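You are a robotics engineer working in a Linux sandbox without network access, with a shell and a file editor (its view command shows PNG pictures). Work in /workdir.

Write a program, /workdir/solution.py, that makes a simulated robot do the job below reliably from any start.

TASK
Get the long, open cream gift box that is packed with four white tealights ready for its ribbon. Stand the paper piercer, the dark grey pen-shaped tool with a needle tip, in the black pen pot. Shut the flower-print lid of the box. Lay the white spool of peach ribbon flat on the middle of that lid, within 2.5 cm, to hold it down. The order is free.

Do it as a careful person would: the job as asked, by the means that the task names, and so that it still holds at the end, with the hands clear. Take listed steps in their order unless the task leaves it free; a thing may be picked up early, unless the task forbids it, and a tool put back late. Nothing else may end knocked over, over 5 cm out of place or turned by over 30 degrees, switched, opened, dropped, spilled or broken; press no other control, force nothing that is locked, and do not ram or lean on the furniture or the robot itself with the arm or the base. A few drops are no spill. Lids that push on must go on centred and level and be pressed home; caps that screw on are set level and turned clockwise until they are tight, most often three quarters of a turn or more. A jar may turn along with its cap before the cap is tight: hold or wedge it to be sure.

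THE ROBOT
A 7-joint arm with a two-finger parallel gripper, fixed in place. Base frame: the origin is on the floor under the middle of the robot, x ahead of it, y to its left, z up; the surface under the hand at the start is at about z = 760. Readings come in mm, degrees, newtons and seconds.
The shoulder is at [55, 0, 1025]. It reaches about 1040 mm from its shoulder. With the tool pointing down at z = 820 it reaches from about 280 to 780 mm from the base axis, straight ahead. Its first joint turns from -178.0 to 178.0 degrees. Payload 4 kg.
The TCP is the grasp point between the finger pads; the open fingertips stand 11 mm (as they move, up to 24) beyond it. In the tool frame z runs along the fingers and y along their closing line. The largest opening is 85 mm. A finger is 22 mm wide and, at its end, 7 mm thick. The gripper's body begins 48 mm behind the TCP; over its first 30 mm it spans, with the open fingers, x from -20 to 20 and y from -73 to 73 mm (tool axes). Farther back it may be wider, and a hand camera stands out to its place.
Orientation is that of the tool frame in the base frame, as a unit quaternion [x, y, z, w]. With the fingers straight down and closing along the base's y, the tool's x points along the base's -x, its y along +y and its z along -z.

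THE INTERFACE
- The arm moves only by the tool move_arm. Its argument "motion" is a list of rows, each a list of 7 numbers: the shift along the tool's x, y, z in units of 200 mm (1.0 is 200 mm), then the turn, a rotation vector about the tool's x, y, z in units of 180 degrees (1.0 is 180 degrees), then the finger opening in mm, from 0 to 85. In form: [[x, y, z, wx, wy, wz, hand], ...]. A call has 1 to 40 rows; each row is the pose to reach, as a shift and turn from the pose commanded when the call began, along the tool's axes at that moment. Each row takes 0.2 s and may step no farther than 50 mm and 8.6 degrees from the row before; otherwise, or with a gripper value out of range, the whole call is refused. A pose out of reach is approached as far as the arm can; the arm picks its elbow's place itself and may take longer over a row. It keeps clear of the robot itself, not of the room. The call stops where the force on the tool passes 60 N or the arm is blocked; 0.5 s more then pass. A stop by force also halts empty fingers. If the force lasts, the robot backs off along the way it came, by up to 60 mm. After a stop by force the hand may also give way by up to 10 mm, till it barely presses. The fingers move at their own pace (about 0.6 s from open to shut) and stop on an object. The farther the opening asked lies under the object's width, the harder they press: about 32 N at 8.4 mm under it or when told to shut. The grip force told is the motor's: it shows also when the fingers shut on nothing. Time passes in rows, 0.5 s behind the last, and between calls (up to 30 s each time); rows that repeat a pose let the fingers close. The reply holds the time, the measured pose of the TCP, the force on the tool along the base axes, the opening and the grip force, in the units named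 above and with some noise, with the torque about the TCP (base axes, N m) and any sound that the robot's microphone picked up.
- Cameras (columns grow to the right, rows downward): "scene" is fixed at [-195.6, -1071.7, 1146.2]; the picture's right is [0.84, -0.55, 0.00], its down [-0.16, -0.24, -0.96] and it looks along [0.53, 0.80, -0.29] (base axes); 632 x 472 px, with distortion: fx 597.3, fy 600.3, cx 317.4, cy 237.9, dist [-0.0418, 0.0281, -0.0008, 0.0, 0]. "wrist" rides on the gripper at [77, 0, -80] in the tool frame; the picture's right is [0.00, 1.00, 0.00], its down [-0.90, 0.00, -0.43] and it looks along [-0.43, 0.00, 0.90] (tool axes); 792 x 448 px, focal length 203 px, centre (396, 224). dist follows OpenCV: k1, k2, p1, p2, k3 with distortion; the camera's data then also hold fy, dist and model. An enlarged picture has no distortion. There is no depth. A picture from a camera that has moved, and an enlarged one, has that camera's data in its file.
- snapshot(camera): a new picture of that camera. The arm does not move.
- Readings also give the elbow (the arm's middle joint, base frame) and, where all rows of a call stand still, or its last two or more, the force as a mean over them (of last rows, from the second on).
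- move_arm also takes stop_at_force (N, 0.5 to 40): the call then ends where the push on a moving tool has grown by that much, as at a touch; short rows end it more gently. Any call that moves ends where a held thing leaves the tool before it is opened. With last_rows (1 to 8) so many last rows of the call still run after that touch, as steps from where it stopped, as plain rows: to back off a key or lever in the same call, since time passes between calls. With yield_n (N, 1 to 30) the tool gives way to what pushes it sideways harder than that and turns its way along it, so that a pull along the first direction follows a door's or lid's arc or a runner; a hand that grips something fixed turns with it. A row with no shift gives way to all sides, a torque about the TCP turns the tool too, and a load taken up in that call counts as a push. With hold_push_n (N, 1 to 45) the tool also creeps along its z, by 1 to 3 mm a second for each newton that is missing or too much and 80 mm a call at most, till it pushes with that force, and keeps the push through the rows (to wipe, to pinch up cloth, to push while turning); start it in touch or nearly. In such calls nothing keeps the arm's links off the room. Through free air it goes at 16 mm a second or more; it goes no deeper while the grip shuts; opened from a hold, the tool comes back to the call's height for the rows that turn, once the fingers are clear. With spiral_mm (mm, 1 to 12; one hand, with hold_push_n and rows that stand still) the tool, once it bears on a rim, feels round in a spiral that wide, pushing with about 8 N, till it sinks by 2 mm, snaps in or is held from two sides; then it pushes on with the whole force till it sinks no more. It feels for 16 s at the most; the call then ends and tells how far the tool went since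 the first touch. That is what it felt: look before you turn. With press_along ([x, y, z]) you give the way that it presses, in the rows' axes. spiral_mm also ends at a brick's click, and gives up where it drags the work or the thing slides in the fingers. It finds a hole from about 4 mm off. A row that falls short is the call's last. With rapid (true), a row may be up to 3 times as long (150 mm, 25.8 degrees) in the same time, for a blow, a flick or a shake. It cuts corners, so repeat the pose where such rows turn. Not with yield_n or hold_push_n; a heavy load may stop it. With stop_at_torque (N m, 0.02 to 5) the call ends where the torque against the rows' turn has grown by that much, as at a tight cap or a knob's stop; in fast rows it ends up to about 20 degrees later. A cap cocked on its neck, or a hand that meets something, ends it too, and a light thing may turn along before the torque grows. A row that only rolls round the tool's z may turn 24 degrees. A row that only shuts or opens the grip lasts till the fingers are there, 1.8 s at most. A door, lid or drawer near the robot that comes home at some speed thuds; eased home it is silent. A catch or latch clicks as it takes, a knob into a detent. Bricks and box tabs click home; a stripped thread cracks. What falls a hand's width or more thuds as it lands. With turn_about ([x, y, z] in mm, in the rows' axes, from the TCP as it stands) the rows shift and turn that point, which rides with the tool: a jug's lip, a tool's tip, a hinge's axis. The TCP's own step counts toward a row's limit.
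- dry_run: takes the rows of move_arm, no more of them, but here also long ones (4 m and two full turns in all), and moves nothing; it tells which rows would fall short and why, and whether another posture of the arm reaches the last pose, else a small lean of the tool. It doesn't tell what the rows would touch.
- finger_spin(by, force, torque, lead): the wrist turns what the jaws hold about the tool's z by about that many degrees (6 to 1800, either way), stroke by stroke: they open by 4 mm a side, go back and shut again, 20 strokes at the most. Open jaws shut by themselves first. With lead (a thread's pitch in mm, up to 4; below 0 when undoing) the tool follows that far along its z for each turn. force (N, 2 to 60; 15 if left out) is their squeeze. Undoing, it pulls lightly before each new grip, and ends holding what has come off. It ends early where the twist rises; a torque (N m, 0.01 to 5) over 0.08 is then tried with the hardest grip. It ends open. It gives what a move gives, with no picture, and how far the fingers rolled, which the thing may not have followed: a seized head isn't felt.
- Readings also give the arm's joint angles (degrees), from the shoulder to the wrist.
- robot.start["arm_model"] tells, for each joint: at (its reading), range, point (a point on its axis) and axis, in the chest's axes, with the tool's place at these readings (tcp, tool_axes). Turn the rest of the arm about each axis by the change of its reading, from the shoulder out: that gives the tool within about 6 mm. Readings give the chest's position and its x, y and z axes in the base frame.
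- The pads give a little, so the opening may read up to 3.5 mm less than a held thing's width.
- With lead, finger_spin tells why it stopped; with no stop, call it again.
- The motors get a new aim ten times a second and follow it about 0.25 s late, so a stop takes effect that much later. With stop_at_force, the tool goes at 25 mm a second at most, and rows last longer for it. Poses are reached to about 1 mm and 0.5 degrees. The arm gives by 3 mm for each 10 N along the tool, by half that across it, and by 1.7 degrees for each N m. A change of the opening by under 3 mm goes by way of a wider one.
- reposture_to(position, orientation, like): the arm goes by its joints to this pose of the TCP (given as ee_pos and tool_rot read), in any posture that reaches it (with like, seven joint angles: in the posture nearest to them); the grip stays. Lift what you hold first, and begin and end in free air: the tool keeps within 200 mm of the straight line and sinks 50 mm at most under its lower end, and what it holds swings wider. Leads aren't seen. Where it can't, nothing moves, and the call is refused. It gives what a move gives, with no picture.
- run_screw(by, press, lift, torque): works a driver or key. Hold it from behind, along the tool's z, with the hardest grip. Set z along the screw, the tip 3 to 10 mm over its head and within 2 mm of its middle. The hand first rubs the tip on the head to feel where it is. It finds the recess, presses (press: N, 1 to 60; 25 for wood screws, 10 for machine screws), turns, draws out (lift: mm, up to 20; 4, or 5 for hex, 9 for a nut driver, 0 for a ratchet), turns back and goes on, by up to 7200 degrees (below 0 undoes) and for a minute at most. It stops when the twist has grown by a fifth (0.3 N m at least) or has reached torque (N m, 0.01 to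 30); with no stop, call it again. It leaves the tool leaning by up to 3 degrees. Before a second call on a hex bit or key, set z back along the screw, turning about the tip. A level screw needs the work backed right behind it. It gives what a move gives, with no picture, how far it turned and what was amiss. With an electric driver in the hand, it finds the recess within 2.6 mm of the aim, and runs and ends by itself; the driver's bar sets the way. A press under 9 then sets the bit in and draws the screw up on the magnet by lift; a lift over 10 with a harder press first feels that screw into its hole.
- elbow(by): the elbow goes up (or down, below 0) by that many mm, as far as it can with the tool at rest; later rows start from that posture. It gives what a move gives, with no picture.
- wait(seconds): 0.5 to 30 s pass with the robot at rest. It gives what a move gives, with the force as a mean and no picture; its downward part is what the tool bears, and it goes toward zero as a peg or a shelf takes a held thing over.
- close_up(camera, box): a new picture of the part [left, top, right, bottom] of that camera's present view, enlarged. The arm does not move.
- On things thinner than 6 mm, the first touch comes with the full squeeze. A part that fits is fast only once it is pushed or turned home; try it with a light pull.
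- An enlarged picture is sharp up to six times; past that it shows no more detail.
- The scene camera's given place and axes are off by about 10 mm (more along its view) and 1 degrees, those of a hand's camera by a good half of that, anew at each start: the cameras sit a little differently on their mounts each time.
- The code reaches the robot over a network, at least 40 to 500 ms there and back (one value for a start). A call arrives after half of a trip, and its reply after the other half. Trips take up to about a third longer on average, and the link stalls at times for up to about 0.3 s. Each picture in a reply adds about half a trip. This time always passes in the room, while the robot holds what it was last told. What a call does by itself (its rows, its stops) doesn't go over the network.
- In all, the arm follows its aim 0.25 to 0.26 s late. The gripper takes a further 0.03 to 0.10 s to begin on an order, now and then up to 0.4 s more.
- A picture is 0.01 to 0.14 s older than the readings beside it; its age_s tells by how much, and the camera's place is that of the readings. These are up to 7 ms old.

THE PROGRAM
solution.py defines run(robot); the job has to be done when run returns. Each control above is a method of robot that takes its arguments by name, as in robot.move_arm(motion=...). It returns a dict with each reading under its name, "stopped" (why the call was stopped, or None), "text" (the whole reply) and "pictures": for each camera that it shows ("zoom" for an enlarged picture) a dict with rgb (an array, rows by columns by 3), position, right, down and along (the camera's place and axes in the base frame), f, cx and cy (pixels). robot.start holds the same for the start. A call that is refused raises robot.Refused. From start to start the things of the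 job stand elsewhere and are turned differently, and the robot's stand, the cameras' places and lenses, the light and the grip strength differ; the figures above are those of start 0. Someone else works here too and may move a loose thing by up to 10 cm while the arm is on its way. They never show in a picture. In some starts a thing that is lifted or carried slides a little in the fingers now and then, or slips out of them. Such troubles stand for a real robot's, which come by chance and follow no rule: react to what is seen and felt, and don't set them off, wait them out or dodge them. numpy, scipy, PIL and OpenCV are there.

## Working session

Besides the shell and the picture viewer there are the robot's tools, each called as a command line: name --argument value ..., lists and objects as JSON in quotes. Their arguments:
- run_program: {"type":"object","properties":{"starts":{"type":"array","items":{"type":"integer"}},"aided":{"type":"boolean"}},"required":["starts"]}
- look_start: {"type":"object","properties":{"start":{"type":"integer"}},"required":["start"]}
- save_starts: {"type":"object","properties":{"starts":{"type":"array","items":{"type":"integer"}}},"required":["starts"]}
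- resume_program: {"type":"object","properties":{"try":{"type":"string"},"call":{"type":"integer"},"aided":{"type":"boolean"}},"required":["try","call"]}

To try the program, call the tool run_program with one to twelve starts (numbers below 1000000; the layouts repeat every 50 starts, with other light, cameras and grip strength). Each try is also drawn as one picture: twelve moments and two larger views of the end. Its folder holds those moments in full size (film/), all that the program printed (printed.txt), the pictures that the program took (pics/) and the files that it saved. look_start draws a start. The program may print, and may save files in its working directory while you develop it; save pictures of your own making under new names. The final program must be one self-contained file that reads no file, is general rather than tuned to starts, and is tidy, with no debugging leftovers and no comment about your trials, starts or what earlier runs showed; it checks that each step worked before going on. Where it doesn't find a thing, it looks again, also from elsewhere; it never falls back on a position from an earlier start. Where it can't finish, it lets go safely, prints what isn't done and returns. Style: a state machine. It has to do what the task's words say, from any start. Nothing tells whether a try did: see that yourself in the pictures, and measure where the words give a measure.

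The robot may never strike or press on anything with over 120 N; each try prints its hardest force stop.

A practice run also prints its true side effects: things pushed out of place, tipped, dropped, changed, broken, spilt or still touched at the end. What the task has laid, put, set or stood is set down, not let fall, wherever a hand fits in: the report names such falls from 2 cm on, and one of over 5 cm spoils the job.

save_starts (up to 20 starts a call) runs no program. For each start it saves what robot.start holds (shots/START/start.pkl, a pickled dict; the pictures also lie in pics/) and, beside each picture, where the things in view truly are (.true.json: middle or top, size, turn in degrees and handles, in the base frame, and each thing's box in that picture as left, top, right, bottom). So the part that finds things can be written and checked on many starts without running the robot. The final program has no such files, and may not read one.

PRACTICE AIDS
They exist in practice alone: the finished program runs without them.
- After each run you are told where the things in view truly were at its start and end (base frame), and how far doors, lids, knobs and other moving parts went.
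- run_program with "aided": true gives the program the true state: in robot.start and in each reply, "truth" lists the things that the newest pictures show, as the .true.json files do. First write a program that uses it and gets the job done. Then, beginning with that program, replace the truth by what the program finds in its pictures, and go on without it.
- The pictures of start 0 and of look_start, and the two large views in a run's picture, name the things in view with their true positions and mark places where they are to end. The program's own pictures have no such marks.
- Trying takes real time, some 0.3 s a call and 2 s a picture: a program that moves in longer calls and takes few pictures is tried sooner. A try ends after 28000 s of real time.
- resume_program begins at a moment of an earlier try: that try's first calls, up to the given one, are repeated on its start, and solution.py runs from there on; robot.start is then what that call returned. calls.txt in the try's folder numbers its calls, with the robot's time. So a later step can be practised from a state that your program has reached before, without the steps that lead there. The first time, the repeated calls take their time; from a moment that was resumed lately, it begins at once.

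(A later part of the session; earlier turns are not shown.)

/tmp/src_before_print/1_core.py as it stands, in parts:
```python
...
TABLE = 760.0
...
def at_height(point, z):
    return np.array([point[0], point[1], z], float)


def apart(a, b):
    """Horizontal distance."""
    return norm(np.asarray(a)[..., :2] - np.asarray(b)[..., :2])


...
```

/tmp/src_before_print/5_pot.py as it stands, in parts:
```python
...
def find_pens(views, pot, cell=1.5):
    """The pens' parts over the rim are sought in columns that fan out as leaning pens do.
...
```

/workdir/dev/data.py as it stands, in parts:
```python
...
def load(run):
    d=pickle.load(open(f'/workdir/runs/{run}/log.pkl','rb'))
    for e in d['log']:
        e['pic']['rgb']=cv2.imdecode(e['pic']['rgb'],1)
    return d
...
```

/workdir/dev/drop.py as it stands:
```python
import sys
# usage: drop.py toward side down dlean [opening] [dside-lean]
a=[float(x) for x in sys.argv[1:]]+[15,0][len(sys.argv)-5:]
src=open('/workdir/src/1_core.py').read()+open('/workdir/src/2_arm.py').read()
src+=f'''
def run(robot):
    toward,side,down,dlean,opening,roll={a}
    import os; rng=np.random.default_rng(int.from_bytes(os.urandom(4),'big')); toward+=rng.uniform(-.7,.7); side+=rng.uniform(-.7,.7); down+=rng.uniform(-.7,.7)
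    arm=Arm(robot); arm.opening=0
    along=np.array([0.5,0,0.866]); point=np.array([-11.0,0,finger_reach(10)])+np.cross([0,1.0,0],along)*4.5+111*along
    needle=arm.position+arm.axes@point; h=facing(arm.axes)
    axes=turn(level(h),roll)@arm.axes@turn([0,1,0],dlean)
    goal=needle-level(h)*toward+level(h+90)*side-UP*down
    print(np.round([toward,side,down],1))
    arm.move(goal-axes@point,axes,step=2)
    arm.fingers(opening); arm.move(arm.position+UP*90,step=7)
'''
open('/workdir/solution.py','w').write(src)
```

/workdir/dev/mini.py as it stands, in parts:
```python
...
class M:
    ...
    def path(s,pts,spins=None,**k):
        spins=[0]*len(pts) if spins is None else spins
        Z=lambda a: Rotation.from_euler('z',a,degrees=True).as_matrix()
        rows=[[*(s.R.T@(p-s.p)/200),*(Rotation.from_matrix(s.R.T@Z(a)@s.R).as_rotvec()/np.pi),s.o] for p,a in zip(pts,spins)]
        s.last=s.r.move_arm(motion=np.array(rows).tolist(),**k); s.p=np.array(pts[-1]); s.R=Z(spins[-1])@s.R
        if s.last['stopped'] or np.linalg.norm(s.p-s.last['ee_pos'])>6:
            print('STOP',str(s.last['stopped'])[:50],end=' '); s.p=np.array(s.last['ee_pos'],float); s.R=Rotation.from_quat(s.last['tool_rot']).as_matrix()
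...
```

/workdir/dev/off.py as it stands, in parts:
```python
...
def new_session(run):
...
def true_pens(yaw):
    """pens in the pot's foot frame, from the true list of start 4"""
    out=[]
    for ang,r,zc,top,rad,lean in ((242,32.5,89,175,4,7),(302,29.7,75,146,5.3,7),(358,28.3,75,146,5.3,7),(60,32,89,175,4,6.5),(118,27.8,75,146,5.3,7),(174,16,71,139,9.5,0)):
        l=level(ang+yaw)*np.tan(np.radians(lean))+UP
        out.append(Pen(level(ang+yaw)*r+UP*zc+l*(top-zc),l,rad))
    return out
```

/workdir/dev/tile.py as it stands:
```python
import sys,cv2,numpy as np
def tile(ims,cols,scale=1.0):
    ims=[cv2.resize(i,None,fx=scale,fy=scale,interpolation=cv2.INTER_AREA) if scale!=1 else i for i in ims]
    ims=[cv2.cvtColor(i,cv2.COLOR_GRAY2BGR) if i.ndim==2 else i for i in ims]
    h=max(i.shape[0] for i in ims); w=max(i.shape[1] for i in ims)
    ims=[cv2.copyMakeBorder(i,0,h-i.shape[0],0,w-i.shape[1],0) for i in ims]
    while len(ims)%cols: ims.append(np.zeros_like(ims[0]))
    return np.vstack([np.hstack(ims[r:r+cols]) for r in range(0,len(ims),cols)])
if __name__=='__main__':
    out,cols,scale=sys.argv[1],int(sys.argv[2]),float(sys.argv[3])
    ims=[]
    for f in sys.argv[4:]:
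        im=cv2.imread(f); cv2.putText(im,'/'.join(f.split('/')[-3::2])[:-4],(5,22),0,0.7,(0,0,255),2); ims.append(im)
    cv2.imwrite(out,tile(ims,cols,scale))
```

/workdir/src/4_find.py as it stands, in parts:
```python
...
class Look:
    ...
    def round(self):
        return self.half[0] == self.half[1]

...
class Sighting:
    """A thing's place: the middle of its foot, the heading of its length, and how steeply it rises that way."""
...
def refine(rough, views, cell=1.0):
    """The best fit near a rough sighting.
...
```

View /workdir/runs/071_start68/film.png

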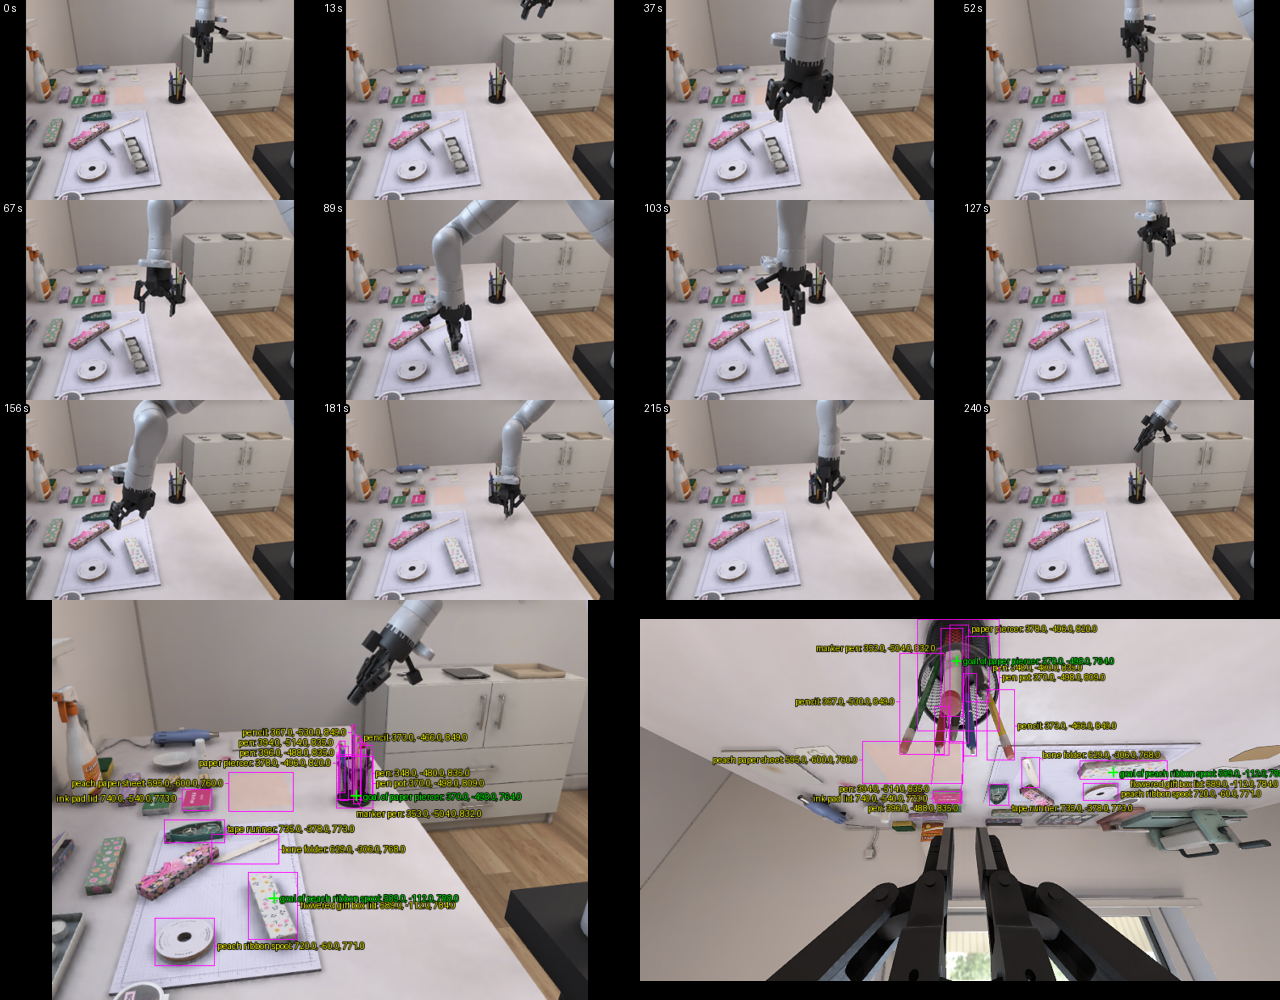

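```bash
cd /workdir && python dev/drop.py 0 0 0 0
```

```text
(no output)
```

resume_program --try "047_start113" --call 93

```text
start 113: the program ran to its end; ended at 249 s after 3 calls; force stops 0; side effects: none; picture: runs/073_start113/film.png
truly, at the start (base frame, mm): paper piercer middle [365.0, -600.0, 772.0], turned -109.0 degrees; pen pot top [214.0, -444.0, 764.0], turned -13.0 degrees; flowered gift box lid middle [360.0, -512.0, 808.0], turned to 110.0 degrees (shut 0.0, open 135.0); peach ribbon spool middle [515.0, -438.0, 767.0], turned 54.0 degrees; pencil middle [192.0, -468.0, 849.0], turned 49.0 degrees; pen middle [206.0, -417.0, 835.0], turned -77.0 degrees; marker pen middle [198.0, -438.0, 831.0], turned 94.0 degrees; pencil middle [235.0, -420.0, 849.0], turned -132.0 degrees; pen middle [223.0, -471.0, 835.0], turned 107.0 degrees; pen middle [241.0, -451.0, 835.0], turned 169.0 degrees; pen pot middle [214.0, -444.0, 809.0], turned -13.0 degrees
truly, at the end (base frame, mm): paper piercer middle [217.0, -446.0, 819.0], turned 21.0 degrees; pen pot top [214.0, -444.0, 764.0], turned -13.0 degrees; flowered gift box lid middle [337.0, -496.0, 784.0], turned to -0.0 degrees (shut 0.0, open 135.0); peach ribbon spool middle [515.0, -431.0, 769.0], turned 62.0 degrees; pencil middle [235.0, -420.0, 849.0], turned -132.0 degrees; pencil middle [193.0, -469.0, 850.0], turned 51.0 degrees; pen middle [206.0, -417.0, 835.0], turned -77.0 degrees; pen middle [241.0, -451.0, 835.0], turned 169.0 degrees; pen middle [223.0, -471.0, 835.0], turned 107.0 degrees; marker pen middle [197.0, -438.0, 831.0], turned 94.0 degrees; pen pot middle [214.0, -444.0, 809.0], turned -13.0 degrees; flowered gift box middle [339.0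, -498.0, 774.0], turned -124.0 degrees; grid pad middle [334.0, -614.0, 763.0], turned -135.0 degrees; bone folder middle [228.0, -662.0, 768.0], turned 167.0 degrees; finished gift middle [356.0, -699.0, 782.0], turned -177.0 degrees; ribbon middle [515.0, -435.0, 767.0], its own corners [[536.0, -459.0, 773.0], [536.0, -458.0, 764.0], [549.0, -425.0, 761.0], [551.0, -425.0, 770.0]], 21% lying open
truly, parts that move: flowered gift box lid turns from 0 (shut) to 135 (open) degrees: 110 at the start, -0 to 110 on the way, -0 at the end
[-0.6  0.3 -0.3]
```

resume_program --try "047_start113" --call 93

```text
start 113: the program ran to its end; ended at 249 s after 3 calls; force stops 0; side effects: none; picture: runs/074_start113/film.png
truly, at the start (base frame, mm): paper piercer middle [365.0, -600.0, 772.0], turned -109.0 degrees; pen pot top [214.0, -444.0, 764.0], turned -13.0 degrees; flowered gift box lid middle [360.0, -512.0, 808.0], turned to 110.0 degrees (shut 0.0, open 135.0); peach ribbon spool middle [515.0, -438.0, 767.0], turned 54.0 degrees; pencil middle [192.0, -468.0, 849.0], turned 49.0 degrees; pen middle [206.0, -417.0, 835.0], turned -77.0 degrees; marker pen middle [198.0, -438.0, 831.0], turned 94.0 degrees; pencil middle [235.0, -420.0, 849.0], turned -132.0 degrees; pen middle [223.0, -471.0, 835.0], turned 107.0 degrees; pen middle [241.0, -451.0, 835.0], turned 169.0 degrees; pen pot middle [214.0, -444.0, 809.0], turned -13.0 degrees
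truly, at the end (base frame, mm): paper piercer middle [217.0, -446.0, 819.0], turned 21.0 degrees; pen pot top [214.0, -444.0, 764.0], turned -13.0 degrees; flowered gift box lid middle [337.0, -496.0, 784.0], turned to -0.0 degrees (shut 0.0, open 135.0); peach ribbon spool middle [515.0, -431.0, 769.0], turned 62.0 degrees; pencil middle [235.0, -420.0, 849.0], turned -132.0 degrees; pencil middle [193.0, -469.0, 850.0], turned 51.0 degrees; pen middle [206.0, -417.0, 835.0], turned -77.0 degrees; pen middle [241.0, -451.0, 835.0], turned 169.0 degrees; pen middle [223.0, -471.0, 835.0], turned 107.0 degrees; marker pen middle [197.0, -438.0, 831.0], turned 94.0 degrees; pen pot middle [214.0, -444.0, 809.0], turned -13.0 degrees; flowered gift box middle [339.0, -498.0, 774.0], turned -124.0 degrees; grid pad middle [334.0, -614.0, 763.0], turned -135.0 degrees; bone folder middle [228.0, -662.0, 768.0], turned 167.0 degrees; finished gift middle [356.0, -699.0, 782.0], turned -177.0 degrees; ribbon middle [515.0, -435.0, 767.0], its own corners [[536.0, -459.0, 773.0], [536.0, -458.0, 764.0], [549.0, -425.0, 761.0], [551.0, -425.0, 770.0]], 21% lying open
truly, parts that move: flowered gift box lid turns from 0 (shut) to 135 (open) degrees: 110 at the start, -0 to 110 on the way, -0 at the end
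[ 0.   0.6 -0.1]
```

resume_program --try "047_start113" --call 93

```text
start 113: the program ran to its end; ended at 249 s after 3 calls; force stops 0; side effects: none; picture: runs/075_start113/film.png
truly, at the start (base frame, mm): paper piercer middle [365.0, -600.0, 772.0], turned -109.0 degrees; pen pot top [214.0, -444.0, 764.0], turned -13.0 degrees; flowered gift box lid middle [360.0, -512.0, 808.0], turned to 110.0 degrees (shut 0.0, open 135.0); peach ribbon spool middle [515.0, -438.0, 767.0], turned 54.0 degrees; pencil middle [192.0, -468.0, 849.0], turned 49.0 degrees; pen middle [206.0, -417.0, 835.0], turned -77.0 degrees; marker pen middle [198.0, -438.0, 831.0], turned 94.0 degrees; pencil middle [235.0, -420.0, 849.0], turned -132.0 degrees; pen middle [223.0, -471.0, 835.0], turned 107.0 degrees; pen middle [241.0, -451.0, 835.0], turned 169.0 degrees; pen pot middle [214.0, -444.0, 809.0], turned -13.0 degrees
truly, at the end (base frame, mm): paper piercer middle [217.0, -445.0, 819.0], turned 23.0 degrees; pen pot top [214.0, -444.0, 764.0], turned -13.0 degrees; flowered gift box lid middle [337.0, -496.0, 784.0], turned to -0.0 degrees (shut 0.0, open 135.0); peach ribbon spool middle [515.0, -431.0, 769.0], turned 62.0 degrees; pencil middle [235.0, -420.0, 849.0], turned -132.0 degrees; pencil middle [192.0, -468.0, 849.0], turned 49.0 degrees; pen middle [206.0, -417.0, 835.0], turned -77.0 degrees; pen middle [241.0, -451.0, 835.0], turned 169.0 degrees; pen middle [223.0, -471.0, 835.0], turned 107.0 degrees; marker pen middle [197.0, -438.0, 831.0], turned 94.0 degrees; pen pot middle [214.0, -444.0, 809.0], turned -13.0 degrees; flowered gift box middle [339.0, -498.0, 774.0], turned -124.0 degrees; grid pad middle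 [334.0, -614.0, 763.0], turned -135.0 degrees; bone folder middle [228.0, -662.0, 768.0], turned 167.0 degrees; finished gift middle [356.0, -699.0, 782.0], turned -177.0 degrees; ribbon middle [515.0, -435.0, 767.0], its own corners [[536.0, -459.0, 773.0], [536.0, -458.0, 764.0], [549.0, -425.0, 761.0], [551.0, -425.0, 770.0]], 21% lying open
truly, parts that move: flowered gift box lid turns from 0 (shut) to 135 (open) degrees: 110 at the start, -0 to 110 on the way, -0 at the end
[ 0.4 -0.6 -0.7]
```

```bash
cd /workdir && python dev/drop.py 0 5 0 0
```

```text
(no output)
```

resume_program --try "047_start113" --call 93

```text
start 113: the program ran to its end; ended at 249 s after 3 calls; force stops 0; side effects: none; picture: runs/076_start113/film.png
truly, at the start (base frame, mm): paper piercer middle [365.0, -600.0, 772.0], turned -109.0 degrees; pen pot top [214.0, -444.0, 764.0], turned -13.0 degrees; flowered gift box lid middle [360.0, -512.0, 808.0], turned to 110.0 degrees (shut 0.0, open 135.0); peach ribbon spool middle [515.0, -438.0, 767.0], turned 54.0 degrees; pencil middle [192.0, -468.0, 849.0], turned 49.0 degrees; pen middle [206.0, -417.0, 835.0], turned -77.0 degrees; marker pen middle [198.0, -438.0, 831.0], turned 94.0 degrees; pencil middle [235.0, -420.0, 849.0], turned -132.0 degrees; pen middle [223.0, -471.0, 835.0], turned 107.0 degrees; pen middle [241.0, -451.0, 835.0], turned 169.0 degrees; pen pot middle [214.0, -444.0, 809.0], turned -13.0 degrees
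truly, at the end (base frame, mm): paper piercer middle [238.0, -434.0, 830.0], turned 30.0 degrees; pen pot top [214.0, -444.0, 764.0], turned -13.0 degrees; flowered gift box lid middle [337.0, -496.0, 784.0], turned to -0.0 degrees (shut 0.0, open 135.0); peach ribbon spool middle [515.0, -431.0, 769.0], turned 62.0 degrees; pencil middle [235.0, -420.0, 849.0], turned -132.0 degrees; pencil middle [192.0, -468.0, 849.0], turned 49.0 degrees; pen middle [241.0, -451.0, 835.0], turned 169.0 degrees; pen middle [223.0, -471.0, 835.0], turned 107.0 degrees; pen middle [206.0, -417.0, 835.0], turned -77.0 degrees; marker pen middle [198.0, -438.0, 831.0], turned 94.0 degrees; pen pot middle [214.0, -444.0, 809.0], turned -13.0 degrees; flowered gift box middle [339.0, -498.0, 774.0], turned -124.0 degrees; grid pad middle [334.0, -614.0, 763.0], turned -135.0 degrees; bone folder middle [228.0, -662.0, 768.0], turned 167.0 degrees; finished gift middle [356.0, -699.0, 782.0], turned -177.0 degrees; ribbon middle [515.0, -435.0, 767.0], its own corners [[536.0, -459.0, 773.0], [536.0, -458.0, 764.0], [549.0, -425.0, 761.0], [551.0, -425.0, 770.0]], 21% lying open
truly, parts that move: flowered gift box lid turns from 0 (shut) to 135 (open) degrees: 110 at the start, -0 to 110 on the way, -0 at the end
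[0.7 5.1 0.6]
```

resume_program --try "047_start113" --call 93

```text
start 113: the program ran to its end; ended at 249 s after 3 calls; force stops 0; side effects: none; picture: runs/077_start113/film.png
truly, at the start (base frame, mm): paper piercer middle [365.0, -600.0, 772.0], turned -109.0 degrees; pen pot top [214.0, -444.0, 764.0], turned -13.0 degrees; flowered gift box lid middle [360.0, -512.0, 808.0], turned to 110.0 degrees (shut 0.0, open 135.0); peach ribbon spool middle [515.0, -438.0, 767.0], turned 54.0 degrees; pencil middle [192.0, -468.0, 849.0], turned 49.0 degrees; pen middle [206.0, -417.0, 835.0], turned -77.0 degrees; marker pen middle [198.0, -438.0, 831.0], turned 94.0 degrees; pencil middle [235.0, -420.0, 849.0], turned -132.0 degrees; pen middle [223.0, -471.0, 835.0], turned 107.0 degrees; pen middle [241.0, -451.0, 835.0], turned 169.0 degrees; pen pot middle [214.0, -444.0, 809.0], turned -13.0 degrees
truly, at the end (base frame, mm): paper piercer middle [237.0, -433.0, 830.0], turned 30.0 degrees; pen pot top [214.0, -444.0, 764.0], turned -13.0 degrees; flowered gift box lid middle [337.0, -496.0, 784.0], turned to -0.0 degrees (shut 0.0, open 135.0); peach ribbon spool middle [515.0, -431.0, 769.0], turned 62.0 degrees; pencil middle [235.0, -420.0, 849.0], turned -132.0 degrees; pencil middle [192.0, -468.0, 849.0], turned 49.0 degrees; pen middle [241.0, -451.0, 835.0], turned 169.0 degrees; pen middle [223.0, -471.0, 835.0], turned 107.0 degrees; pen middle [206.0, -417.0, 835.0], turned -77.0 degrees; marker pen middle [198.0, -438.0, 831.0], turned 94.0 degrees; pen pot middle [214.0, -444.0, 809.0], turned -13.0 degrees; flowered gift box middle [339.0, -498.0, 774.0], turned -124.0 degrees; grid pad middle [334.0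, -614.0, 763.0], turned -135.0 degrees; bone folder middle [228.0, -662.0, 768.0], turned 167.0 degrees; finished gift middle [356.0, -699.0, 782.0], turned -177.0 degrees; ribbon middle [515.0, -435.0, 767.0], its own corners [[536.0, -459.0, 773.0], [536.0, -458.0, 764.0], [549.0, -425.0, 761.0], [551.0, -425.0, 770.0]], 21% lying open
truly, parts that move: flowered gift box lid turns from 0 (shut) to 135 (open) degrees: 110 at the start, -0 to 110 on the way, -0 at the end
[-0.3  4.7 -0.4]
```

```bash
cd /workdir && python dev/drop.py 0 4.5 0 0
```

```text
(no output)
```

resume_program --try "046_start68" --call 95

```text
start 68: the program ran to its end; ended at 240 s after 3 calls; force stops 0; side effects: none; picture: runs/078_start68/film.png
truly, at the start (base frame, mm): paper piercer middle [682.0, -166.0, 770.0], turned -64.0 degrees; pen pot top [370.0, -498.0, 764.0], turned 24.0 degrees; flowered gift box lid middle [617.0, -107.0, 806.0], turned to 110.0 degrees (shut 0.0, open 135.0); peach ribbon spool middle [720.0, -60.0, 771.0], turned -90.0 degrees; pencil middle [373.0, -466.0, 849.0], turned -95.0 degrees; pen middle [348.0, -481.0, 835.0], turned -40.0 degrees; marker pen middle [354.0, -503.0, 831.0], turned 130.0 degrees; pencil middle [367.0, -530.0, 849.0], turned 86.0 degrees; pen middle [396.0, -488.0, 835.0], turned -154.0 degrees; pen middle [394.0, -514.0, 835.0], turned 144.0 degrees; pen pot middle [370.0, -498.0, 809.0], turned 24.0 degrees; bone folder middle [629.0, -306.0, 768.0], turned -148.0 degrees; peach paper sheet middle [595.0, -600.0, 760.0], its own corners [[517.0, -498.0, 761.0], [525.0, -708.0, 760.0], [673.0, -702.0, 760.0], [665.0, -492.0, 760.0]], 100% lying open
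truly, at the end (base frame, mm): paper piercer middle [395.0, -500.0, 829.0], turned -1.0 degrees; pen pot top [370.0, -498.0, 764.0], turned 24.0 degrees; flowered gift box lid middle [589.0, -112.0, 784.0], turned to -0.0 degrees (shut 0.0, open 135.0); peach ribbon spool middle [720.0, -60.0, 771.0], turned -90.0 degrees; pencil middle [367.0, -530.0, 849.0], turned 86.0 degrees; pencil middle [373.0, -466.0, 849.0], turned -96.0 degrees; pen middle [348.0, -481.0, 835.0], turned -41.0 degrees; pen middle [394.0, -514.0, 835.0], turned 144.0 degrees; pen middle [396.0, -488.0, 835.0], turned -154.0 degrees; marker pen middle [354.0, -503.0, 831.0], turned 130.0 degrees; pen pot middle [370.0, -498.0, 809.0], turned 24.0 degrees; peach paper sheet middle [595.0, -600.0, 760.0], its own corners [[517.0, -498.0, 761.0], [525.0, -708.0, 760.0], [673.0, -702.0, 760.0], [665.0, -492.0, 760.0]], 100% lying open; bone folder middle [629.0, -306.0, 768.0], turned -148.0 degrees; ink pad lid middle [740.0, -540.0, 773.0], turned -90.0 degrees; tape runner middle [735.0, -378.0, 773.0], turned 6.0 degrees
truly, parts that move: flowered gift box lid turns from 0 (shut) to 135 (open) degrees: 110 at the start, -0 to 110 on the way, -0 at the end
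[-0.7  5.  -0.1]
```

resume_program --try "046_start68" --call 95

```text
start 68: the program ran to its end; ended at 240 s after 3 calls; force stops 0; side effects: none; picture: runs/079_start68/film.png
truly, at the start (base frame, mm): paper piercer middle [682.0, -166.0, 770.0], turned -64.0 degrees; pen pot top [370.0, -498.0, 764.0], turned 24.0 degrees; flowered gift box lid middle [617.0, -107.0, 806.0], turned to 110.0 degrees (shut 0.0, open 135.0); peach ribbon spool middle [720.0, -60.0, 771.0], turned -90.0 degrees; pencil middle [373.0, -466.0, 849.0], turned -95.0 degrees; pen middle [348.0, -481.0, 835.0], turned -40.0 degrees; marker pen middle [354.0, -503.0, 831.0], turned 130.0 degrees; pencil middle [367.0, -530.0, 849.0], turned 86.0 degrees; pen middle [396.0, -488.0, 835.0], turned -154.0 degrees; pen middle [394.0, -514.0, 835.0], turned 144.0 degrees; pen pot middle [370.0, -498.0, 809.0], turned 24.0 degrees; bone folder middle [629.0, -306.0, 768.0], turned -148.0 degrees; peach paper sheet middle [595.0, -600.0, 760.0], its own corners [[517.0, -498.0, 761.0], [525.0, -708.0, 760.0], [673.0, -702.0, 760.0], [665.0, -492.0, 760.0]], 100% lying open
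truly, at the end (base frame, mm): paper piercer middle [395.0, -499.0, 829.0], turned -1.0 degrees; pen pot top [370.0, -498.0, 764.0], turned 24.0 degrees; flowered gift box lid middle [589.0, -112.0, 784.0], turned to -0.0 degrees (shut 0.0, open 135.0); peach ribbon spool middle [720.0, -60.0, 771.0], turned -90.0 degrees; pencil middle [367.0, -530.0, 849.0], turned 86.0 degrees; pencil middle [373.0, -466.0, 849.0], turned -96.0 degrees; pen middle [348.0, -481.0, 835.0], turned -41.0 degrees; pen middle [394.0, -514.0, 834.0], turned 144.0 degrees; pen middle [396.0, -488.0, 835.0], turned -154.0 degrees; marker pen middle [354.0, -503.0, 831.0], turned 130.0 degrees; pen pot middle [370.0, -498.0, 809.0], turned 24.0 degrees; peach paper sheet middle [595.0, -600.0, 760.0], its own corners [[517.0, -498.0, 761.0], [525.0, -708.0, 760.0], [673.0, -702.0, 760.0], [665.0, -492.0, 760.0]], 100% lying open; bone folder middle [629.0, -306.0, 768.0], turned -148.0 degrees; ink pad lid middle [740.0, -540.0, 773.0], turned -90.0 degrees; tape runner middle [735.0, -378.0, 773.0], turned 6.0 degrees
truly, parts that move: flowered gift box lid turns from 0 (shut) to 135 (open) degrees: 110 at the start, -0 to 110 on the way, -0 at the end
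[-0.5  4.8  0.3]
```

```bash
cd /workdir && ls dev shots | tr '\n' ' '; echo; cat dev/off.py; cat dev/data.py; cat dev/ed.py; cat src/3_eye.py | sed -n 1,110p
```

```text
dev: aided1.py base.py build.sh data.py drop.py ed.py exp1.py exp2.py exp3.py exp4.py exp5.py exp6.py exp7.py final_051.py mini.py mkexp.py mont.py off.py prep.py spy.py tile.py tr.sh v0.py v1.py v2.py v3.py v4.py v5.py  shots: 0 1 10 11 12 13 14 15 16 17 18 19 2 20 21 22 23 24 25 26 27 28 29 3 4 5 6 7 8 9 
"""offline access to the logged pictures through the program's own classes"""
import sys,glob,pickle,types,numpy as np,cv2,os
sys.path.insert(0,'/workdir/dev')
from data import load,show
SRC=sorted(f for f in glob.glob('/workdir/src/*.py') if os.path.basename(f)[0] in '1234567')
exec(compile(''.join(open(f).read() for f in SRC),'sol','exec'),globals())
RUNS=['008_start3','008_start4']+['009_start%d'%i for i in (0,1,2,5,6,10,12,16,20,27,29)]+['012_start%d'%i for i in (0,7,8,9,11,13,14,15)]
class Fake:
    def __init__(s,start): s.start=start
def session(run):
    d=load(run); r=Fake(d['start']); arm=Arm(r); eye=Eye(r,arm)
    def views(*tags):
        out=[]
        for e in d['log']:
            if e['tag'] in tags and e['camera']=='wrist':
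                v=View(eye,e['pic'],min(e['width'],OPEN)); v.e=e; out.append(v)
        return out
    return d,arm,eye,views
np.set_printoptions(suppress=True,precision=2,linewidth=200)
def calibrated(run,k=1):
    d,arm,eye,views=session(run); s=pickle.load(open('/tmp/cal.pkl','rb'))[run][k]
    eye.shift,eye.twist,eye.doubt=s[:3],turn(s[3:],1),0.04
    return d,arm,eye,views
def patch(c,yaw,hx,hy,cell):
    u,v=np.meshgrid(np.arange(-hx,hx+cell/2,cell),np.arange(-hy,hy+cell/2,cell))
    return np.asarray(c,float)+u[...,None]*level(yaw)+v[...,None]*level(yaw+90)
def truth(v,what):
    k=v.e['known']
    if what in('box','shut'):
        l=k['flowered gift box lid']; back=np.cross(l['axis'],UP); back/=norm(back); return Sighting(OPEN_BOX if what=='box' else SHUT_BOX,np.array(l['pivot'])-back*20-UP*20,bearing(back),1)
    if what=='piercer':
        t=k['paper piercer']; n=level(t['yaw']+180); return Sighting(PIERCER,np.array(t['centre'])-n*11-UP*5,bearing(n),1)
    if what=='spool':
        t=k['peach ribbon spool']; return Sighting(SPOOL,np.array(t['centre'])-UP*6.3,0,1)
    t=k['pen pot']; return Sighting(POT_RIM,at_height(t.get('centre',t.get('top')),760),0,1)
def new_session(run):
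    d=load(run); r=Fake(d['start']); arm=Arm(r); eye=Eye(r,arm)
    eye.shift,eye.twist=d['log'][-1]['seat']; eye.doubt=0.04
    def views(*tags):
        out=[]
        for e in d['log']:
            if e['tag'] in tags or e['n'] in tags:
                v=View(eye,e['pic'],min(e['width'],OPEN)); v.e=e; out.append(v)
        return out
    return d,arm,eye,views
def true_pens(yaw):
    """pens in the pot's foot frame, from the true list of start 4"""
    out=[]
    for ang,r,zc,top,rad,lean in ((242,32.5,89,175,4,7),(302,29.7,75,146,5.3,7),(358,28.3,75,146,5.3,7),(60,32,89,175,4,6.5),(118,27.8,75,146,5.3,7),(174,16,71,139,9.5,0)):
        l=level(ang+yaw)*np.tan(np.radians(lean))+UP
        out.append(Pen(level(ang+yaw)*r+UP*zc+l*(top-zc),l,rad))
    return out
import pickle,sys,cv2,numpy as np
sys.path.insert(0,'/workdir/dev')
from tile import tile
def load(run):
    d=pickle.load(open(f'/workdir/runs/{run}/log.pkl','rb'))
    for e in d['log']:
        e['pic']['rgb']=cv2.imdecode(e['pic']['rgb'],1)
    return d
def show(name,ims,cols,scale=1.0):
    ims=[np.clip(i*200,0,255).astype(np.uint8) if i.dtype!=np.uint8 else i for i in ims]
    ims=[i[...,::-1].copy() if i.ndim==3 else i for i in ims]
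    cv2.imwrite(f'/workdir/view/{name}.png',tile(ims,cols,scale))
if __name__=='__main__':
    d=load(sys.argv[1]); tags=sys.argv[4:]
    ims=[]
    for e in d['log']:
        if not tags or e['tag'] in tags or str(e['n']) in tags:
            im=e['pic']['rgb'].copy(); cv2.putText(im,f"{e['n']} {e['tag']}",(5,25),0,0.9,(255,0,0),2); ims.append(im)
    show('a',ims,int(sys.argv[2]),float(sys.argv[3]))
def sub(path, old, new, count=1):
    path='/workdir/src/'+[f for f in __import__('os').listdir('/workdir/src') if f.startswith(str(path))][0]
    s=open(path).read(); assert old in s, (path, old); open(path,'w').write(s.replace(old,new,count))


# --------------------------------------------------------------------------
# The hand camera
# --------------------------------------------------------------------------

def camera_axes(picture):
    axes = np.column_stack([picture["right"], picture["down"], picture["along"]])
    return Rotation.from_matrix(axes).as_matrix()


def likely_pairs(first, second):
    """Index pairs of descriptors that are much more alike than the next best."""
    if min(len(first), len(second)) < 2:
        return []
    return [(best.queryIdx, best.trainIdx) for best, runner_up in cv2.BFMatcher().knnMatch(first, second, k=2)
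            if best.distance < 0.7 * runner_up.distance]


class View:
    """A picture in which the table is white, with its camera's place and the hand masked out."""

    def __init__(self, eye, picture, opening):
        self.eye = eye
        self.given_place, self.given_axes = np.array(picture["position"], float), camera_axes(picture)
        self.focal, self.centre = picture["f"], np.array([picture["cx"], picture["cy"]]) - 0.5
        rgb = picture["rgb"].astype(np.float32)
        self.clear = np.ones(rgb.shape[:2], np.uint8)
        place, axes = eye.mount
        for part in hand_parts(round(opening)):
            seen = (part - place) @ axes
            seen = seen[seen[:, 2] > 12]
            if len(seen) > 2:
                outline = cv2.convexHull((seen[:, :2] / seen[:, 2:] * self.focal + self.centre).astype(np.int32))
                cv2.fillConvexPoly(self.clear, outline, 0)
                cv2.polylines(self.clear, [outline], True, 0, int(self.focal * eye.doubt) + 1)
        pixels = rgb[self.clear > 0] if self.clear.any() else rgb.reshape(-1, 3)
        light = pixels.mean(axis=1)
        low, high = np.percentile(light, [60, 92])
        self.colour = rgb / np.maximum(np.median(pixels[(light >= low) & (light <= high)], axis=0), 1)
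        self.grey = self.colour.mean(axis=2)

    @property
    def place(self):
        return self.given_place + self.given_axes @ self.eye.shift

    @property
    def axes(self):
        return self.given_axes @ self.eye.twist

    def project(self, points):
        seen = (points - self.place) @ self.axes
        return seen[..., :2] / np.maximum(seen[..., 2:], 1e-3) * self.focal + self.centre

    def sample(self, image, points):
        """That image's values at the points, and which of the points are in sight."""
        pixels = np.clip(self.project(points), -9, 9999).astype(np.float32)
        shape = pixels.shape[:-1]
        pixels = pixels.reshape(-1, shape[-1], 2)
        values = cv2.remap(image, pixels, None, cv2.INTER_LINEAR, borderMode=cv2.BORDER_REPLICATE)
        seen = cv2.remap(self.clear, pixels, None, cv2.INTER_NEAREST)
        return values.reshape(shape + image.shape[2:]), seen.reshape(shape) > 0

    def blurred(self, image, point, size):
        """That image without details finer than `size` at the distance of the point."""
        depth = max((point - self.place) @ self.axes[:, 2], 50)
        return cv2.GaussianBlur(image, (0, 0), max(0.4 * size * self.focal / depth, 0.3))

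    def landmarks(self, centre, cell=0.6):
        """Distinct spots round that centre: their places on its level, and their descriptors."""
        points = grid(centre, 210, cell)
        grey, seen = self.sample(self.blurred(self.grey, centre, cell), points)
        keys, descriptors = cv2.SIFT_create(1500, contrastThreshold=0.02).detectAndCompute(
            np.clip(grey * 200, 0, 255).astype(np.uint8), cv2.erode(seen.astype(np.uint8), np.ones((9, 9))))
        cells = np.reshape([(key.pt[0] - 0.25, key.pt[1] - 0.25, 0) for key in keys], (-1, 3))
        return points[0, 0] + cell * cells, descriptors if keys else np.zeros((0, 128), np.float32)


class Eye:
    """Aims the hand camera, takes enlarged pictures and learns how the camera sits on its mount."""

    def __init__(self, robot, arm):
        self.robot, self.arm = robot, arm
        picture = robot.start["pictures"]["wrist"]
        self.focal = picture["f"]
        self.centre = np.array([picture["cx"], picture["cy"]])
        self.size = np.array(picture["rgb"].shape[1::-1])
        position, axes = arm.measured
        self.given_mount = (axes.T @ (picture["position"] - position), axes.T @ camera_axes(picture))
        self.shift, self.twist = np.zeros(3), np.eye(3)
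        self.doubt = 0.12
        self.matches = []
        self.likely_seat, self.firmness = np.zeros(6), np.diag([0.02] * 3 + [2.0] * 3)

    @property
    def mount(self):
        """The camera's place and axes in the tool's axes."""
        place, axes = self.given_mount
        return place + axes @ self.shift, axes @ self.twist

    def enlarged(self, box):
        reply = self.robot.close_up(camera="wrist", box=[int(round(edge)) for edge in box])
        return View(self, reply["pictures"]["zoom"], min(self.arm.width, OPEN))

    def picture(self, points):
        """An enlarged picture, from where the hand is, of the part that holds those points."""
        place, axes = self.mount
        seen = ((points - self.arm.position) @ self.arm.axes - place) @ axes
        pixels = seen[:, :2] / np.maximum(seen[:, 2:], 1.0) * self.focal + self.centre
        low, high = np.clip(pixels.min(axis=0), 0, self.size), np.clip(pixels.max(axis=0), 0, self.size)
```

```bash
cd /workdir && ls shots/3 shots/3/pics; python - <<'EOF'
import json,glob
for s in range(30):
    for f in sorted(glob.glob(f'shots/{s}/pics/*.true.json')):
        d=json.load(open(f))
        L=d if isinstance(d,list) else d.get('things',d)
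        for t in (L if isinstance(L,list) else L.values()):
            if isinstance(t,dict) and t.get('name')=='pen pot' and s<2: print(s,f,t)
EOF
nproc
```

```text
shots/3:
pics
start.pkl

shots/3/pics:
000_scene.json
000_scene.png
000_scene.true.json
000_wrist.json
000_wrist.png
000_wrist.true.json
0 shots/0/pics/000_scene.true.json {'name': 'pen pot', 'top': [132.0, -406.0, 764.0], 'size': [55.0, 55.0], 'yaw': 58.0}
0 shots/0/pics/000_scene.true.json {'name': 'pen pot', 'centre': [132.0, -406.0, 809.0], 'size': [80.0, 80.0, 98.0], 'yaw': 58.0, 'tilt': 0, 'foot_top_z': [760.0, 858.0], 'box': [213, 267, 277, 356]}
0 shots/0/pics/000_wrist.true.json {'name': 'pen pot', 'top': [132.0, -406.0, 764.0], 'size': [55.0, 55.0], 'yaw': 58.0}
0 shots/0/pics/000_wrist.true.json {'name': 'pen pot', 'centre': [132.0, -406.0, 809.0], 'size': [80.0, 80.0, 98.0], 'yaw': 58.0, 'tilt': 0, 'foot_top_z': [760.0, 858.0], 'box': [402, 241, 452, 308]}
1 shots/1/pics/000_scene.true.json {'name': 'pen pot', 'top': [91.0, -441.0, 764.0], 'size': [55.0, 55.0], 'yaw': 13.0}
1 shots/1/pics/000_wrist.true.json {'name': 'pen pot', 'top': [91.0, -441.0, 764.0], 'size': [55.0, 55.0], 'yaw': 13.0}
2
```

```bash
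cd /workdir && cat > dev/potset.py <<'EOF'
import sys; sys.path.insert(0,'/workdir/dev')
from off import *
import json
def pot_truth(layout):
    for f in sorted(glob.glob(f'/workdir/shots/{layout}/pics/*.true.json')):
        d=json.load(open(f)); L=d if isinstance(d,list) else d.get('things',d)
        for t in (L if isinstance(L,list) else L.values()):
            if isinstance(t,dict) and t.get('name')=='pen pot' and 'top' in t: return at_height(t['top'],760),t['yaw']
out={}
for r in sorted(glob.glob('/workdir/runs/04[5-9]_*')+glob.glob('/workdir/runs/05[02]_*')):
    run=os.path.basename(r); lay=int(run.split('start')[1])%50
    if not os.path.exists(r+'/log.pkl'): continue
    tr=(np.array([455.,-538,760]),-169.) if lay==38 else pot_truth(lay)
    if tr is None: print(run,'no truth'); continue
    d,arm,eye,views=new_session(run)
    vs=views('measure_pot')
    if len(vs)<6: continue
    # first measure_pot only
    seq=[vs[0]]
    for v in vs[1:]:
        if v.e['n']-seq[-1].e['n']>6: break
        seq.append(v)
    first=[v for v in seq[:-5]]; vs=[first[-3] if len(first)>=3 else first[0]]+seq[-5:]
    eye.shift,eye.twist=vs[-1].e['seat']
    pot=at_height(refine(Sighting(POT_RIM,tr[0],0.0),vs).foot,TABLE)
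    pens=find_pens(vs,pot); tp=true_pens(tr[1])
    errs=[]
    for t in tp:
        P=lambda p,z:(p.top+p.lean*(z-p.top[2]))
        best=min(pens,key=lambda p:apart(P(p,120)+pot,P(t,120)+tr[0]))
        errs.append([apart(P(best,z)+pot,P(t,z)+tr[0]) for z in (10,50,120)])
    print(run,len(seq),len(pens),'pot err',round(float(apart(pot,tr[0])),1),'pens z10',np.round(np.array(errs)[:,0],1),'z50',np.round(np.array(errs)[:,1],1),'z120',np.round(np.array(errs)[:,2],1),flush=True)
    st=dict(d['start']); 
    out[run]=dict(start=st,pot=pot,pens=[(p.top,p.lean,p.radius) for p in pens],true=tr)
pickle.dump(out,open('/tmp/potset.pkl','wb'))
EOF
python dev/potset.py
```

```text
045_start52 8 10 pot err 1.2 pens z10 [3.  4.6 1.9 2.2 0.5 6.7] z50 [2.5 4.1 2.5 0.9 0.6 4.4] z120 [1.7 3.2 3.5 1.6 1.8 2.1]
045_start53 8 6 pot err 1.4 pens z10 [0.6 0.7 0.5 4.  2.7 5.5] z50 [0.8 1.5 1.3 3.1 3.  3.9] z120 [1.6 3.3 2.7 1.5 3.7 1.2]
045_start54 8 6 pot err 0.6 pens z10 [1.5 1.  1.7 2.3 3.1 5.2] z50 [0.8 1.5 2.2 1.6 2.2 3.5] z120 [0.8 2.6 3.1 0.8 1.6 0.8]
045_start55 8 8 pot err 1.5 pens z10 [2.7 2.  3.5 1.1 0.8 6.4] z50 [2.3 1.7 3.3 1.5 0.6 5.2] z120 [1.7 1.  2.8 2.8 2.  4. ]
045_start56 8 6 pot err 1.7 pens z10 [3.2 2.8 1.8 3.2 1.9 8. ] z50 [2.6 1.9 1.3 2.4 1.9 6.5] z120 [1.8 0.4 0.9 2.1 3.  3.7]
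045_start57 8 9 pot err 1.1 pens z10 [2.7 2.6 1.9 1.7 0.7 6.3] z50 [2.2 2.4 2.4 0.8 1.  4. ] z120 [1.3 2.2 3.3 1.5 2.1 1.4]
045_start58 8 8 pot err 0.5 pens z10 [1.9 1.  1.8 2.3 3.7 7.7] z50 [1.1 1.1 0.9 1.2 3.9 5.3] z120 [0.5 1.6 1.2 0.6 4.3 1.5]
045_start59 8 8 pot err 1.0 pens z10 [2.9 2.3 2.8 2.3 0.3 9. ] z50 [2.5 2.2 2.8 1.8 0.9 7. ] z120 [1.9 2.4 2.8 1.7 1.9 3.6]
045_start60 8 7 pot err 0.7 pens z10 [2.4 0.8 1.6 3.2 3.8 9. ] z50 [1.6 0.5 0.9 2.1 3.7 6.5] z120 [0.7 1.3 1.3 0.6 3.7 2.1]
045_start63 8 7 pot err 2.0 pens z10 [0.9 2.8 2.1 3.1 2.2 6.6] z50 [1.2 3.1 2.3 2.2 2.3 4.7] z120 [1.7 3.6 3.1 0.7 2.6 1.3]
046_start61 8 8 pot err 1.2 pens z10 [2.1 1.2 0.8 2.6 3.6 7.9] z50 [1.8 1.1 1.1 1.8 3.7 5.4] z120 [1.4 0.9 2.1 1.5 3.8 2. ]
046_start62 8 6 pot err 1.0 pens z10 [1.7 0.8 2.5 3.  1.2 5.7] z50 [1.5 1.4 3.  2.2 1.  4. ] z120 [1.6 3.1 3.9 1.2 2.3 1.2]
046_start64 8 6 pot err 1.3 pens z10 [2.2 2.7 1.6 3.9 1.7 3.2] z50 [1.8 2.3 2.2 2.8 2.3 1.7] z120 [1.2 1.7 3.3 1.8 3.3 1.7]
046_start65 8 6 pot err 0.7 pens z10 [1.9 1.4 1.2 2.5 1.1 3.8] z50 [1.4 1.9 1.5 1.4 0.2 2.6] z120 [1.2 3.  2.4 0.8 1.6 0.7]
046_start66 8 8 pot err 0.8 pens z10 [0.9 0.4 1.  2.  2.  6. ] z50 [0.5 0.7 1.  1.2 2.5 4.4] z120 [0.7 1.5 1.2 0.  3.6 2.1]
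046_start67 8 8 pot err 1.6 pens z10 [1.7 3.3 0.7 5.  2.  4.7] z50 [1.7 3.  0.8 3.7 2.5 2.6] z120 [1.7 2.7 1.  1.6 4.  1.3]
046_start68 8 6 pot err 0.3 pens z10 [2.6 2.5 0.5 1.8 2.  5.7] z50 [2.1 2.8 1.1 1.1 2.4 3.5] z120 [1.3 3.3 2.6 1.  2.9 0.7]
046_start69 8 7 pot err 1.1 pens z10 [0.4 1.  0.2 2.4 1.4 8.3] z50 [0.6 1.9 0.4 1.3 1.  5.9] z120 [1.5 3.6 1.5 0.8 2.7 1.7]
046_start70 8 7 pot err 0.9 pens z10 [8.  0.7 1.  2.5 4.6 7.6] z50 [6.  1.2 0.6 1.6 4.5 5.6] z120 [2.5 2.  0.9 0.8 4.4 2.2]
047_start113 8 7 pot err 0.2 pens z10 [2.6 1.2 0.3 1.7 1.2 7. ] z50 [1.9 1.6 0.9 0.8 1.5 4.7] z120 [0.9 2.3 2.4 0.9 2.4 0.8]
047_start64 8 6 pot err 0.6 pens z10 [1.3 3.4 1.1 3.6 1.7 3.8] z50 [0.9 3.1 1.5 2.6 1.9 2.2] z120 [0.3 2.6 2.6 1.2 2.7 1.1]
047_start71 8 6 pot err 0.8 pens z10 [ 1.5  0.3  1.4  2.6  1.5 10.3] z50 [0.9 0.8 0.8 1.6 2.2 7.5] z120 [0.5 2.1 1.  0.8 3.8 2.6]
047_start72 8 6 pot err 1.2 pens z10 [ 3.3  1.8  1.1  1.5  3.9 11.9] z50 [2.6 1.1 1.4 0.7 3.1 8.8] z120 [1.3 0.8 2.1 1.1 2.4 3.5]
047_start73 8 6 pot err 0.9 pens z10 [2.6 2.4 2.2 2.2 1.2 8.6] z50 [2.1 2.1 2.3 1.  0.5 6.9] z120 [1.3 2.  2.8 1.3 0.9 3.7]
047_start74 8 7 pot err 1.7 pens z10 [ 3.   2.4  2.2  3.   1.3 10.4] z50 [2.4 2.  1.7 1.8 1.6 8.3] z120 [1.3 1.6 1.5 1.2 3.  4.6]
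047_start75 8 7 pot err 1.0 pens z10 [0.9 1.1 1.7 2.4 3.9 6.1] z50 [0.9 1.6 0.7 1.7 3.9 4.4] z120 [1.2 2.4 1.4 0.4 3.8 1.5]
047_start76 8 8 pot err 2.1 pens z10 [3.1 2.6 4.2 1.3 3.  9.3] z50 [2.5 2.1 4.1 2.1 2.3 7.5] z120 [1.6 1.2 3.8 3.7 1.8 4.9]
047_start77 8 9 pot err 0.5 pens z10 [4.  0.5 1.6 2.5 0.7 7.2] z50 [2.9 0.7 1.6 1.5 1.1 5.1] z120 [1.  1.1 1.8 0.4 2.5 2. ]
047_start78 8 6 pot err 1.7 pens z10 [ 2.8  1.8  2.5  1.3  1.  10.3] z50 [2.3 1.4 2.3 1.2 1.5 7.9] z120 [1.5 0.7 1.9 2.1 2.8 4.4]
049_start100 8 8 pot err 1.5 pens z10 [3.8 3.8 2.4 4.2 0.6 6.7] z50 [3.3 3.5 2.7 3.1 1.2 4.3] z120 [2.5 2.9 3.2 2.1 2.9 1.8]
049_start101 8 7 pot err 1.4 pens z10 [3.8 1.1 2.  3.6 2.3 6.3] z50 [3.  1.2 1.5 2.3 2.7 3.9] z120 [1.7 1.6 1.8 0.6 3.4 1.4]
049_start102 8 9 pot err 1.6 pens z10 [1.6 3.5 0.8 3.8 3.5 7.5] z50 [1.3 2.8 0.5 2.6 3.8 4.9] z120 [1.6 2.1 1.2 0.5 4.4 1.1]
049_start103 8 6 pot err 0.3 pens z10 [1.3 1.1 1.2 1.8 3.7 7.2] z50 [0.8 0.2 1.3 1.  2.6 5.2] z120 [0.2 1.8 2.1 0.4 2.1 1.9]
049_start105 8 10 pot err 1.0 pens z10 [2.5 1.3 3.8 1.6 1.  6.3] z50 [2.  0.9 3.4 1.4 0.5 4.9] z120 [1.2 0.3 2.8 2.3 1.8 3.4]
049_start107 8 8 pot err 0.7 pens z10 [2.1 4.  2.3 4.5 2.1 8.3] z50 [1.9 3.8 2.5 3.2 2.  6. ] z120 [1.8 3.4 3.1 1.4 2.3 2.3]
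049_start109 8 7 pot err 1.4 pens z10 [2.9 2.3 3.6 1.7 0.7 8.3] z50 [2.4 1.9 3.4 1.7 1.1 6.7] z120 [1.7 1.5 3.1 2.4 1.9 4.2]
049_start121 8 7 pot err 1.4 pens z10 [2.3 0.7 0.4 2.9 2.6 9.4] z50 [1.6 0.1 0.3 2.1 3.2 6.9] z120 [0.6 1.5 1.2 1.2 4.6 2.6]
049_start123 8 6 pot err 1.2 pens z10 [2.8 2.4 2.4 2.5 1.9 8.9] z50 [2.3 2.  2.6 1.6 0.8 7. ] z120 [1.6 2.2 3.3 1.2 1.1 3.7]
049_start79 8 8 pot err 0.6 pens z10 [2.  3.2 1.7 3.4 1.9 9.5] z50 [1.5 3.1 1.9 2.4 2.1 6.6] z120 [1.  3.  2.4 0.6 2.8 1.5]
050_start104 8 6 pot err 1.6 pens z10 [3.3 1.7 2.6 1.6 5.5 6.3] z50 [2.6 1.1 2.1 1.7 4.6 5. ] z120 [1.5 0.5 1.9 2.3 3.4 2.6]
050_start106 8 6 pot err 1.7 pens z10 [3.6 2.6 2.2 1.6 2.3 8.3] z50 [3.  1.9 2.  0.7 1.7 6.8] z120 [2.  1.  2.1 2.2 1.8 4.1]
050_start108 8 8 pot err 0.9 pens z10 [0.3 2.4 1.6 4.2 2.7 6.8] z50 [0.4 2.6 0.9 3.  3.1 4.8] z120 [0.8 2.9 0.9 1.  3.7 1.4]
050_start155 8 8 pot err 0.8 pens z10 [2.8 0.9 2.6 2.  0.6 4.9] z50 [2.  0.7 2.3 1.  1.5 3.7] z120 [0.6 1.  1.9 1.  3.4 2.6]
050_start157 8 8 pot err 0.7 pens z10 [2.8 3.1 2.  2.1 0.6 4.5] z50 [2.3 2.9 2.4 1.  1.2 2.5] z120 [1.5 2.5 3.1 1.  2.2 2.7]
050_start159 8 7 pot err 0.6 pens z10 [2.4 2.  2.8 2.4 1.  8.2] z50 [2.  2.  2.6 1.7 1.7 6.2] z120 [1.5 2.3 2.4 1.1 2.9 2.8]
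052_start38 8 6 pot err 0.6 pens z10 [1.8 1.7 2.5 0.9 0.6 7.5] z50 [1.5 1.5 2.4 0.4 1.  5.7] z120 [1.5 1.9 2.2 1.1 2.  2.6]
052_start88 8 7 pot err 1.2 pens z10 [2.4 2.4 3.5 1.7 1.1 9.7] z50 [2.1 2.  3.3 0.8 0.4 7.7] z120 [1.9 1.7 3.  1.4 1.3 4.3]
```

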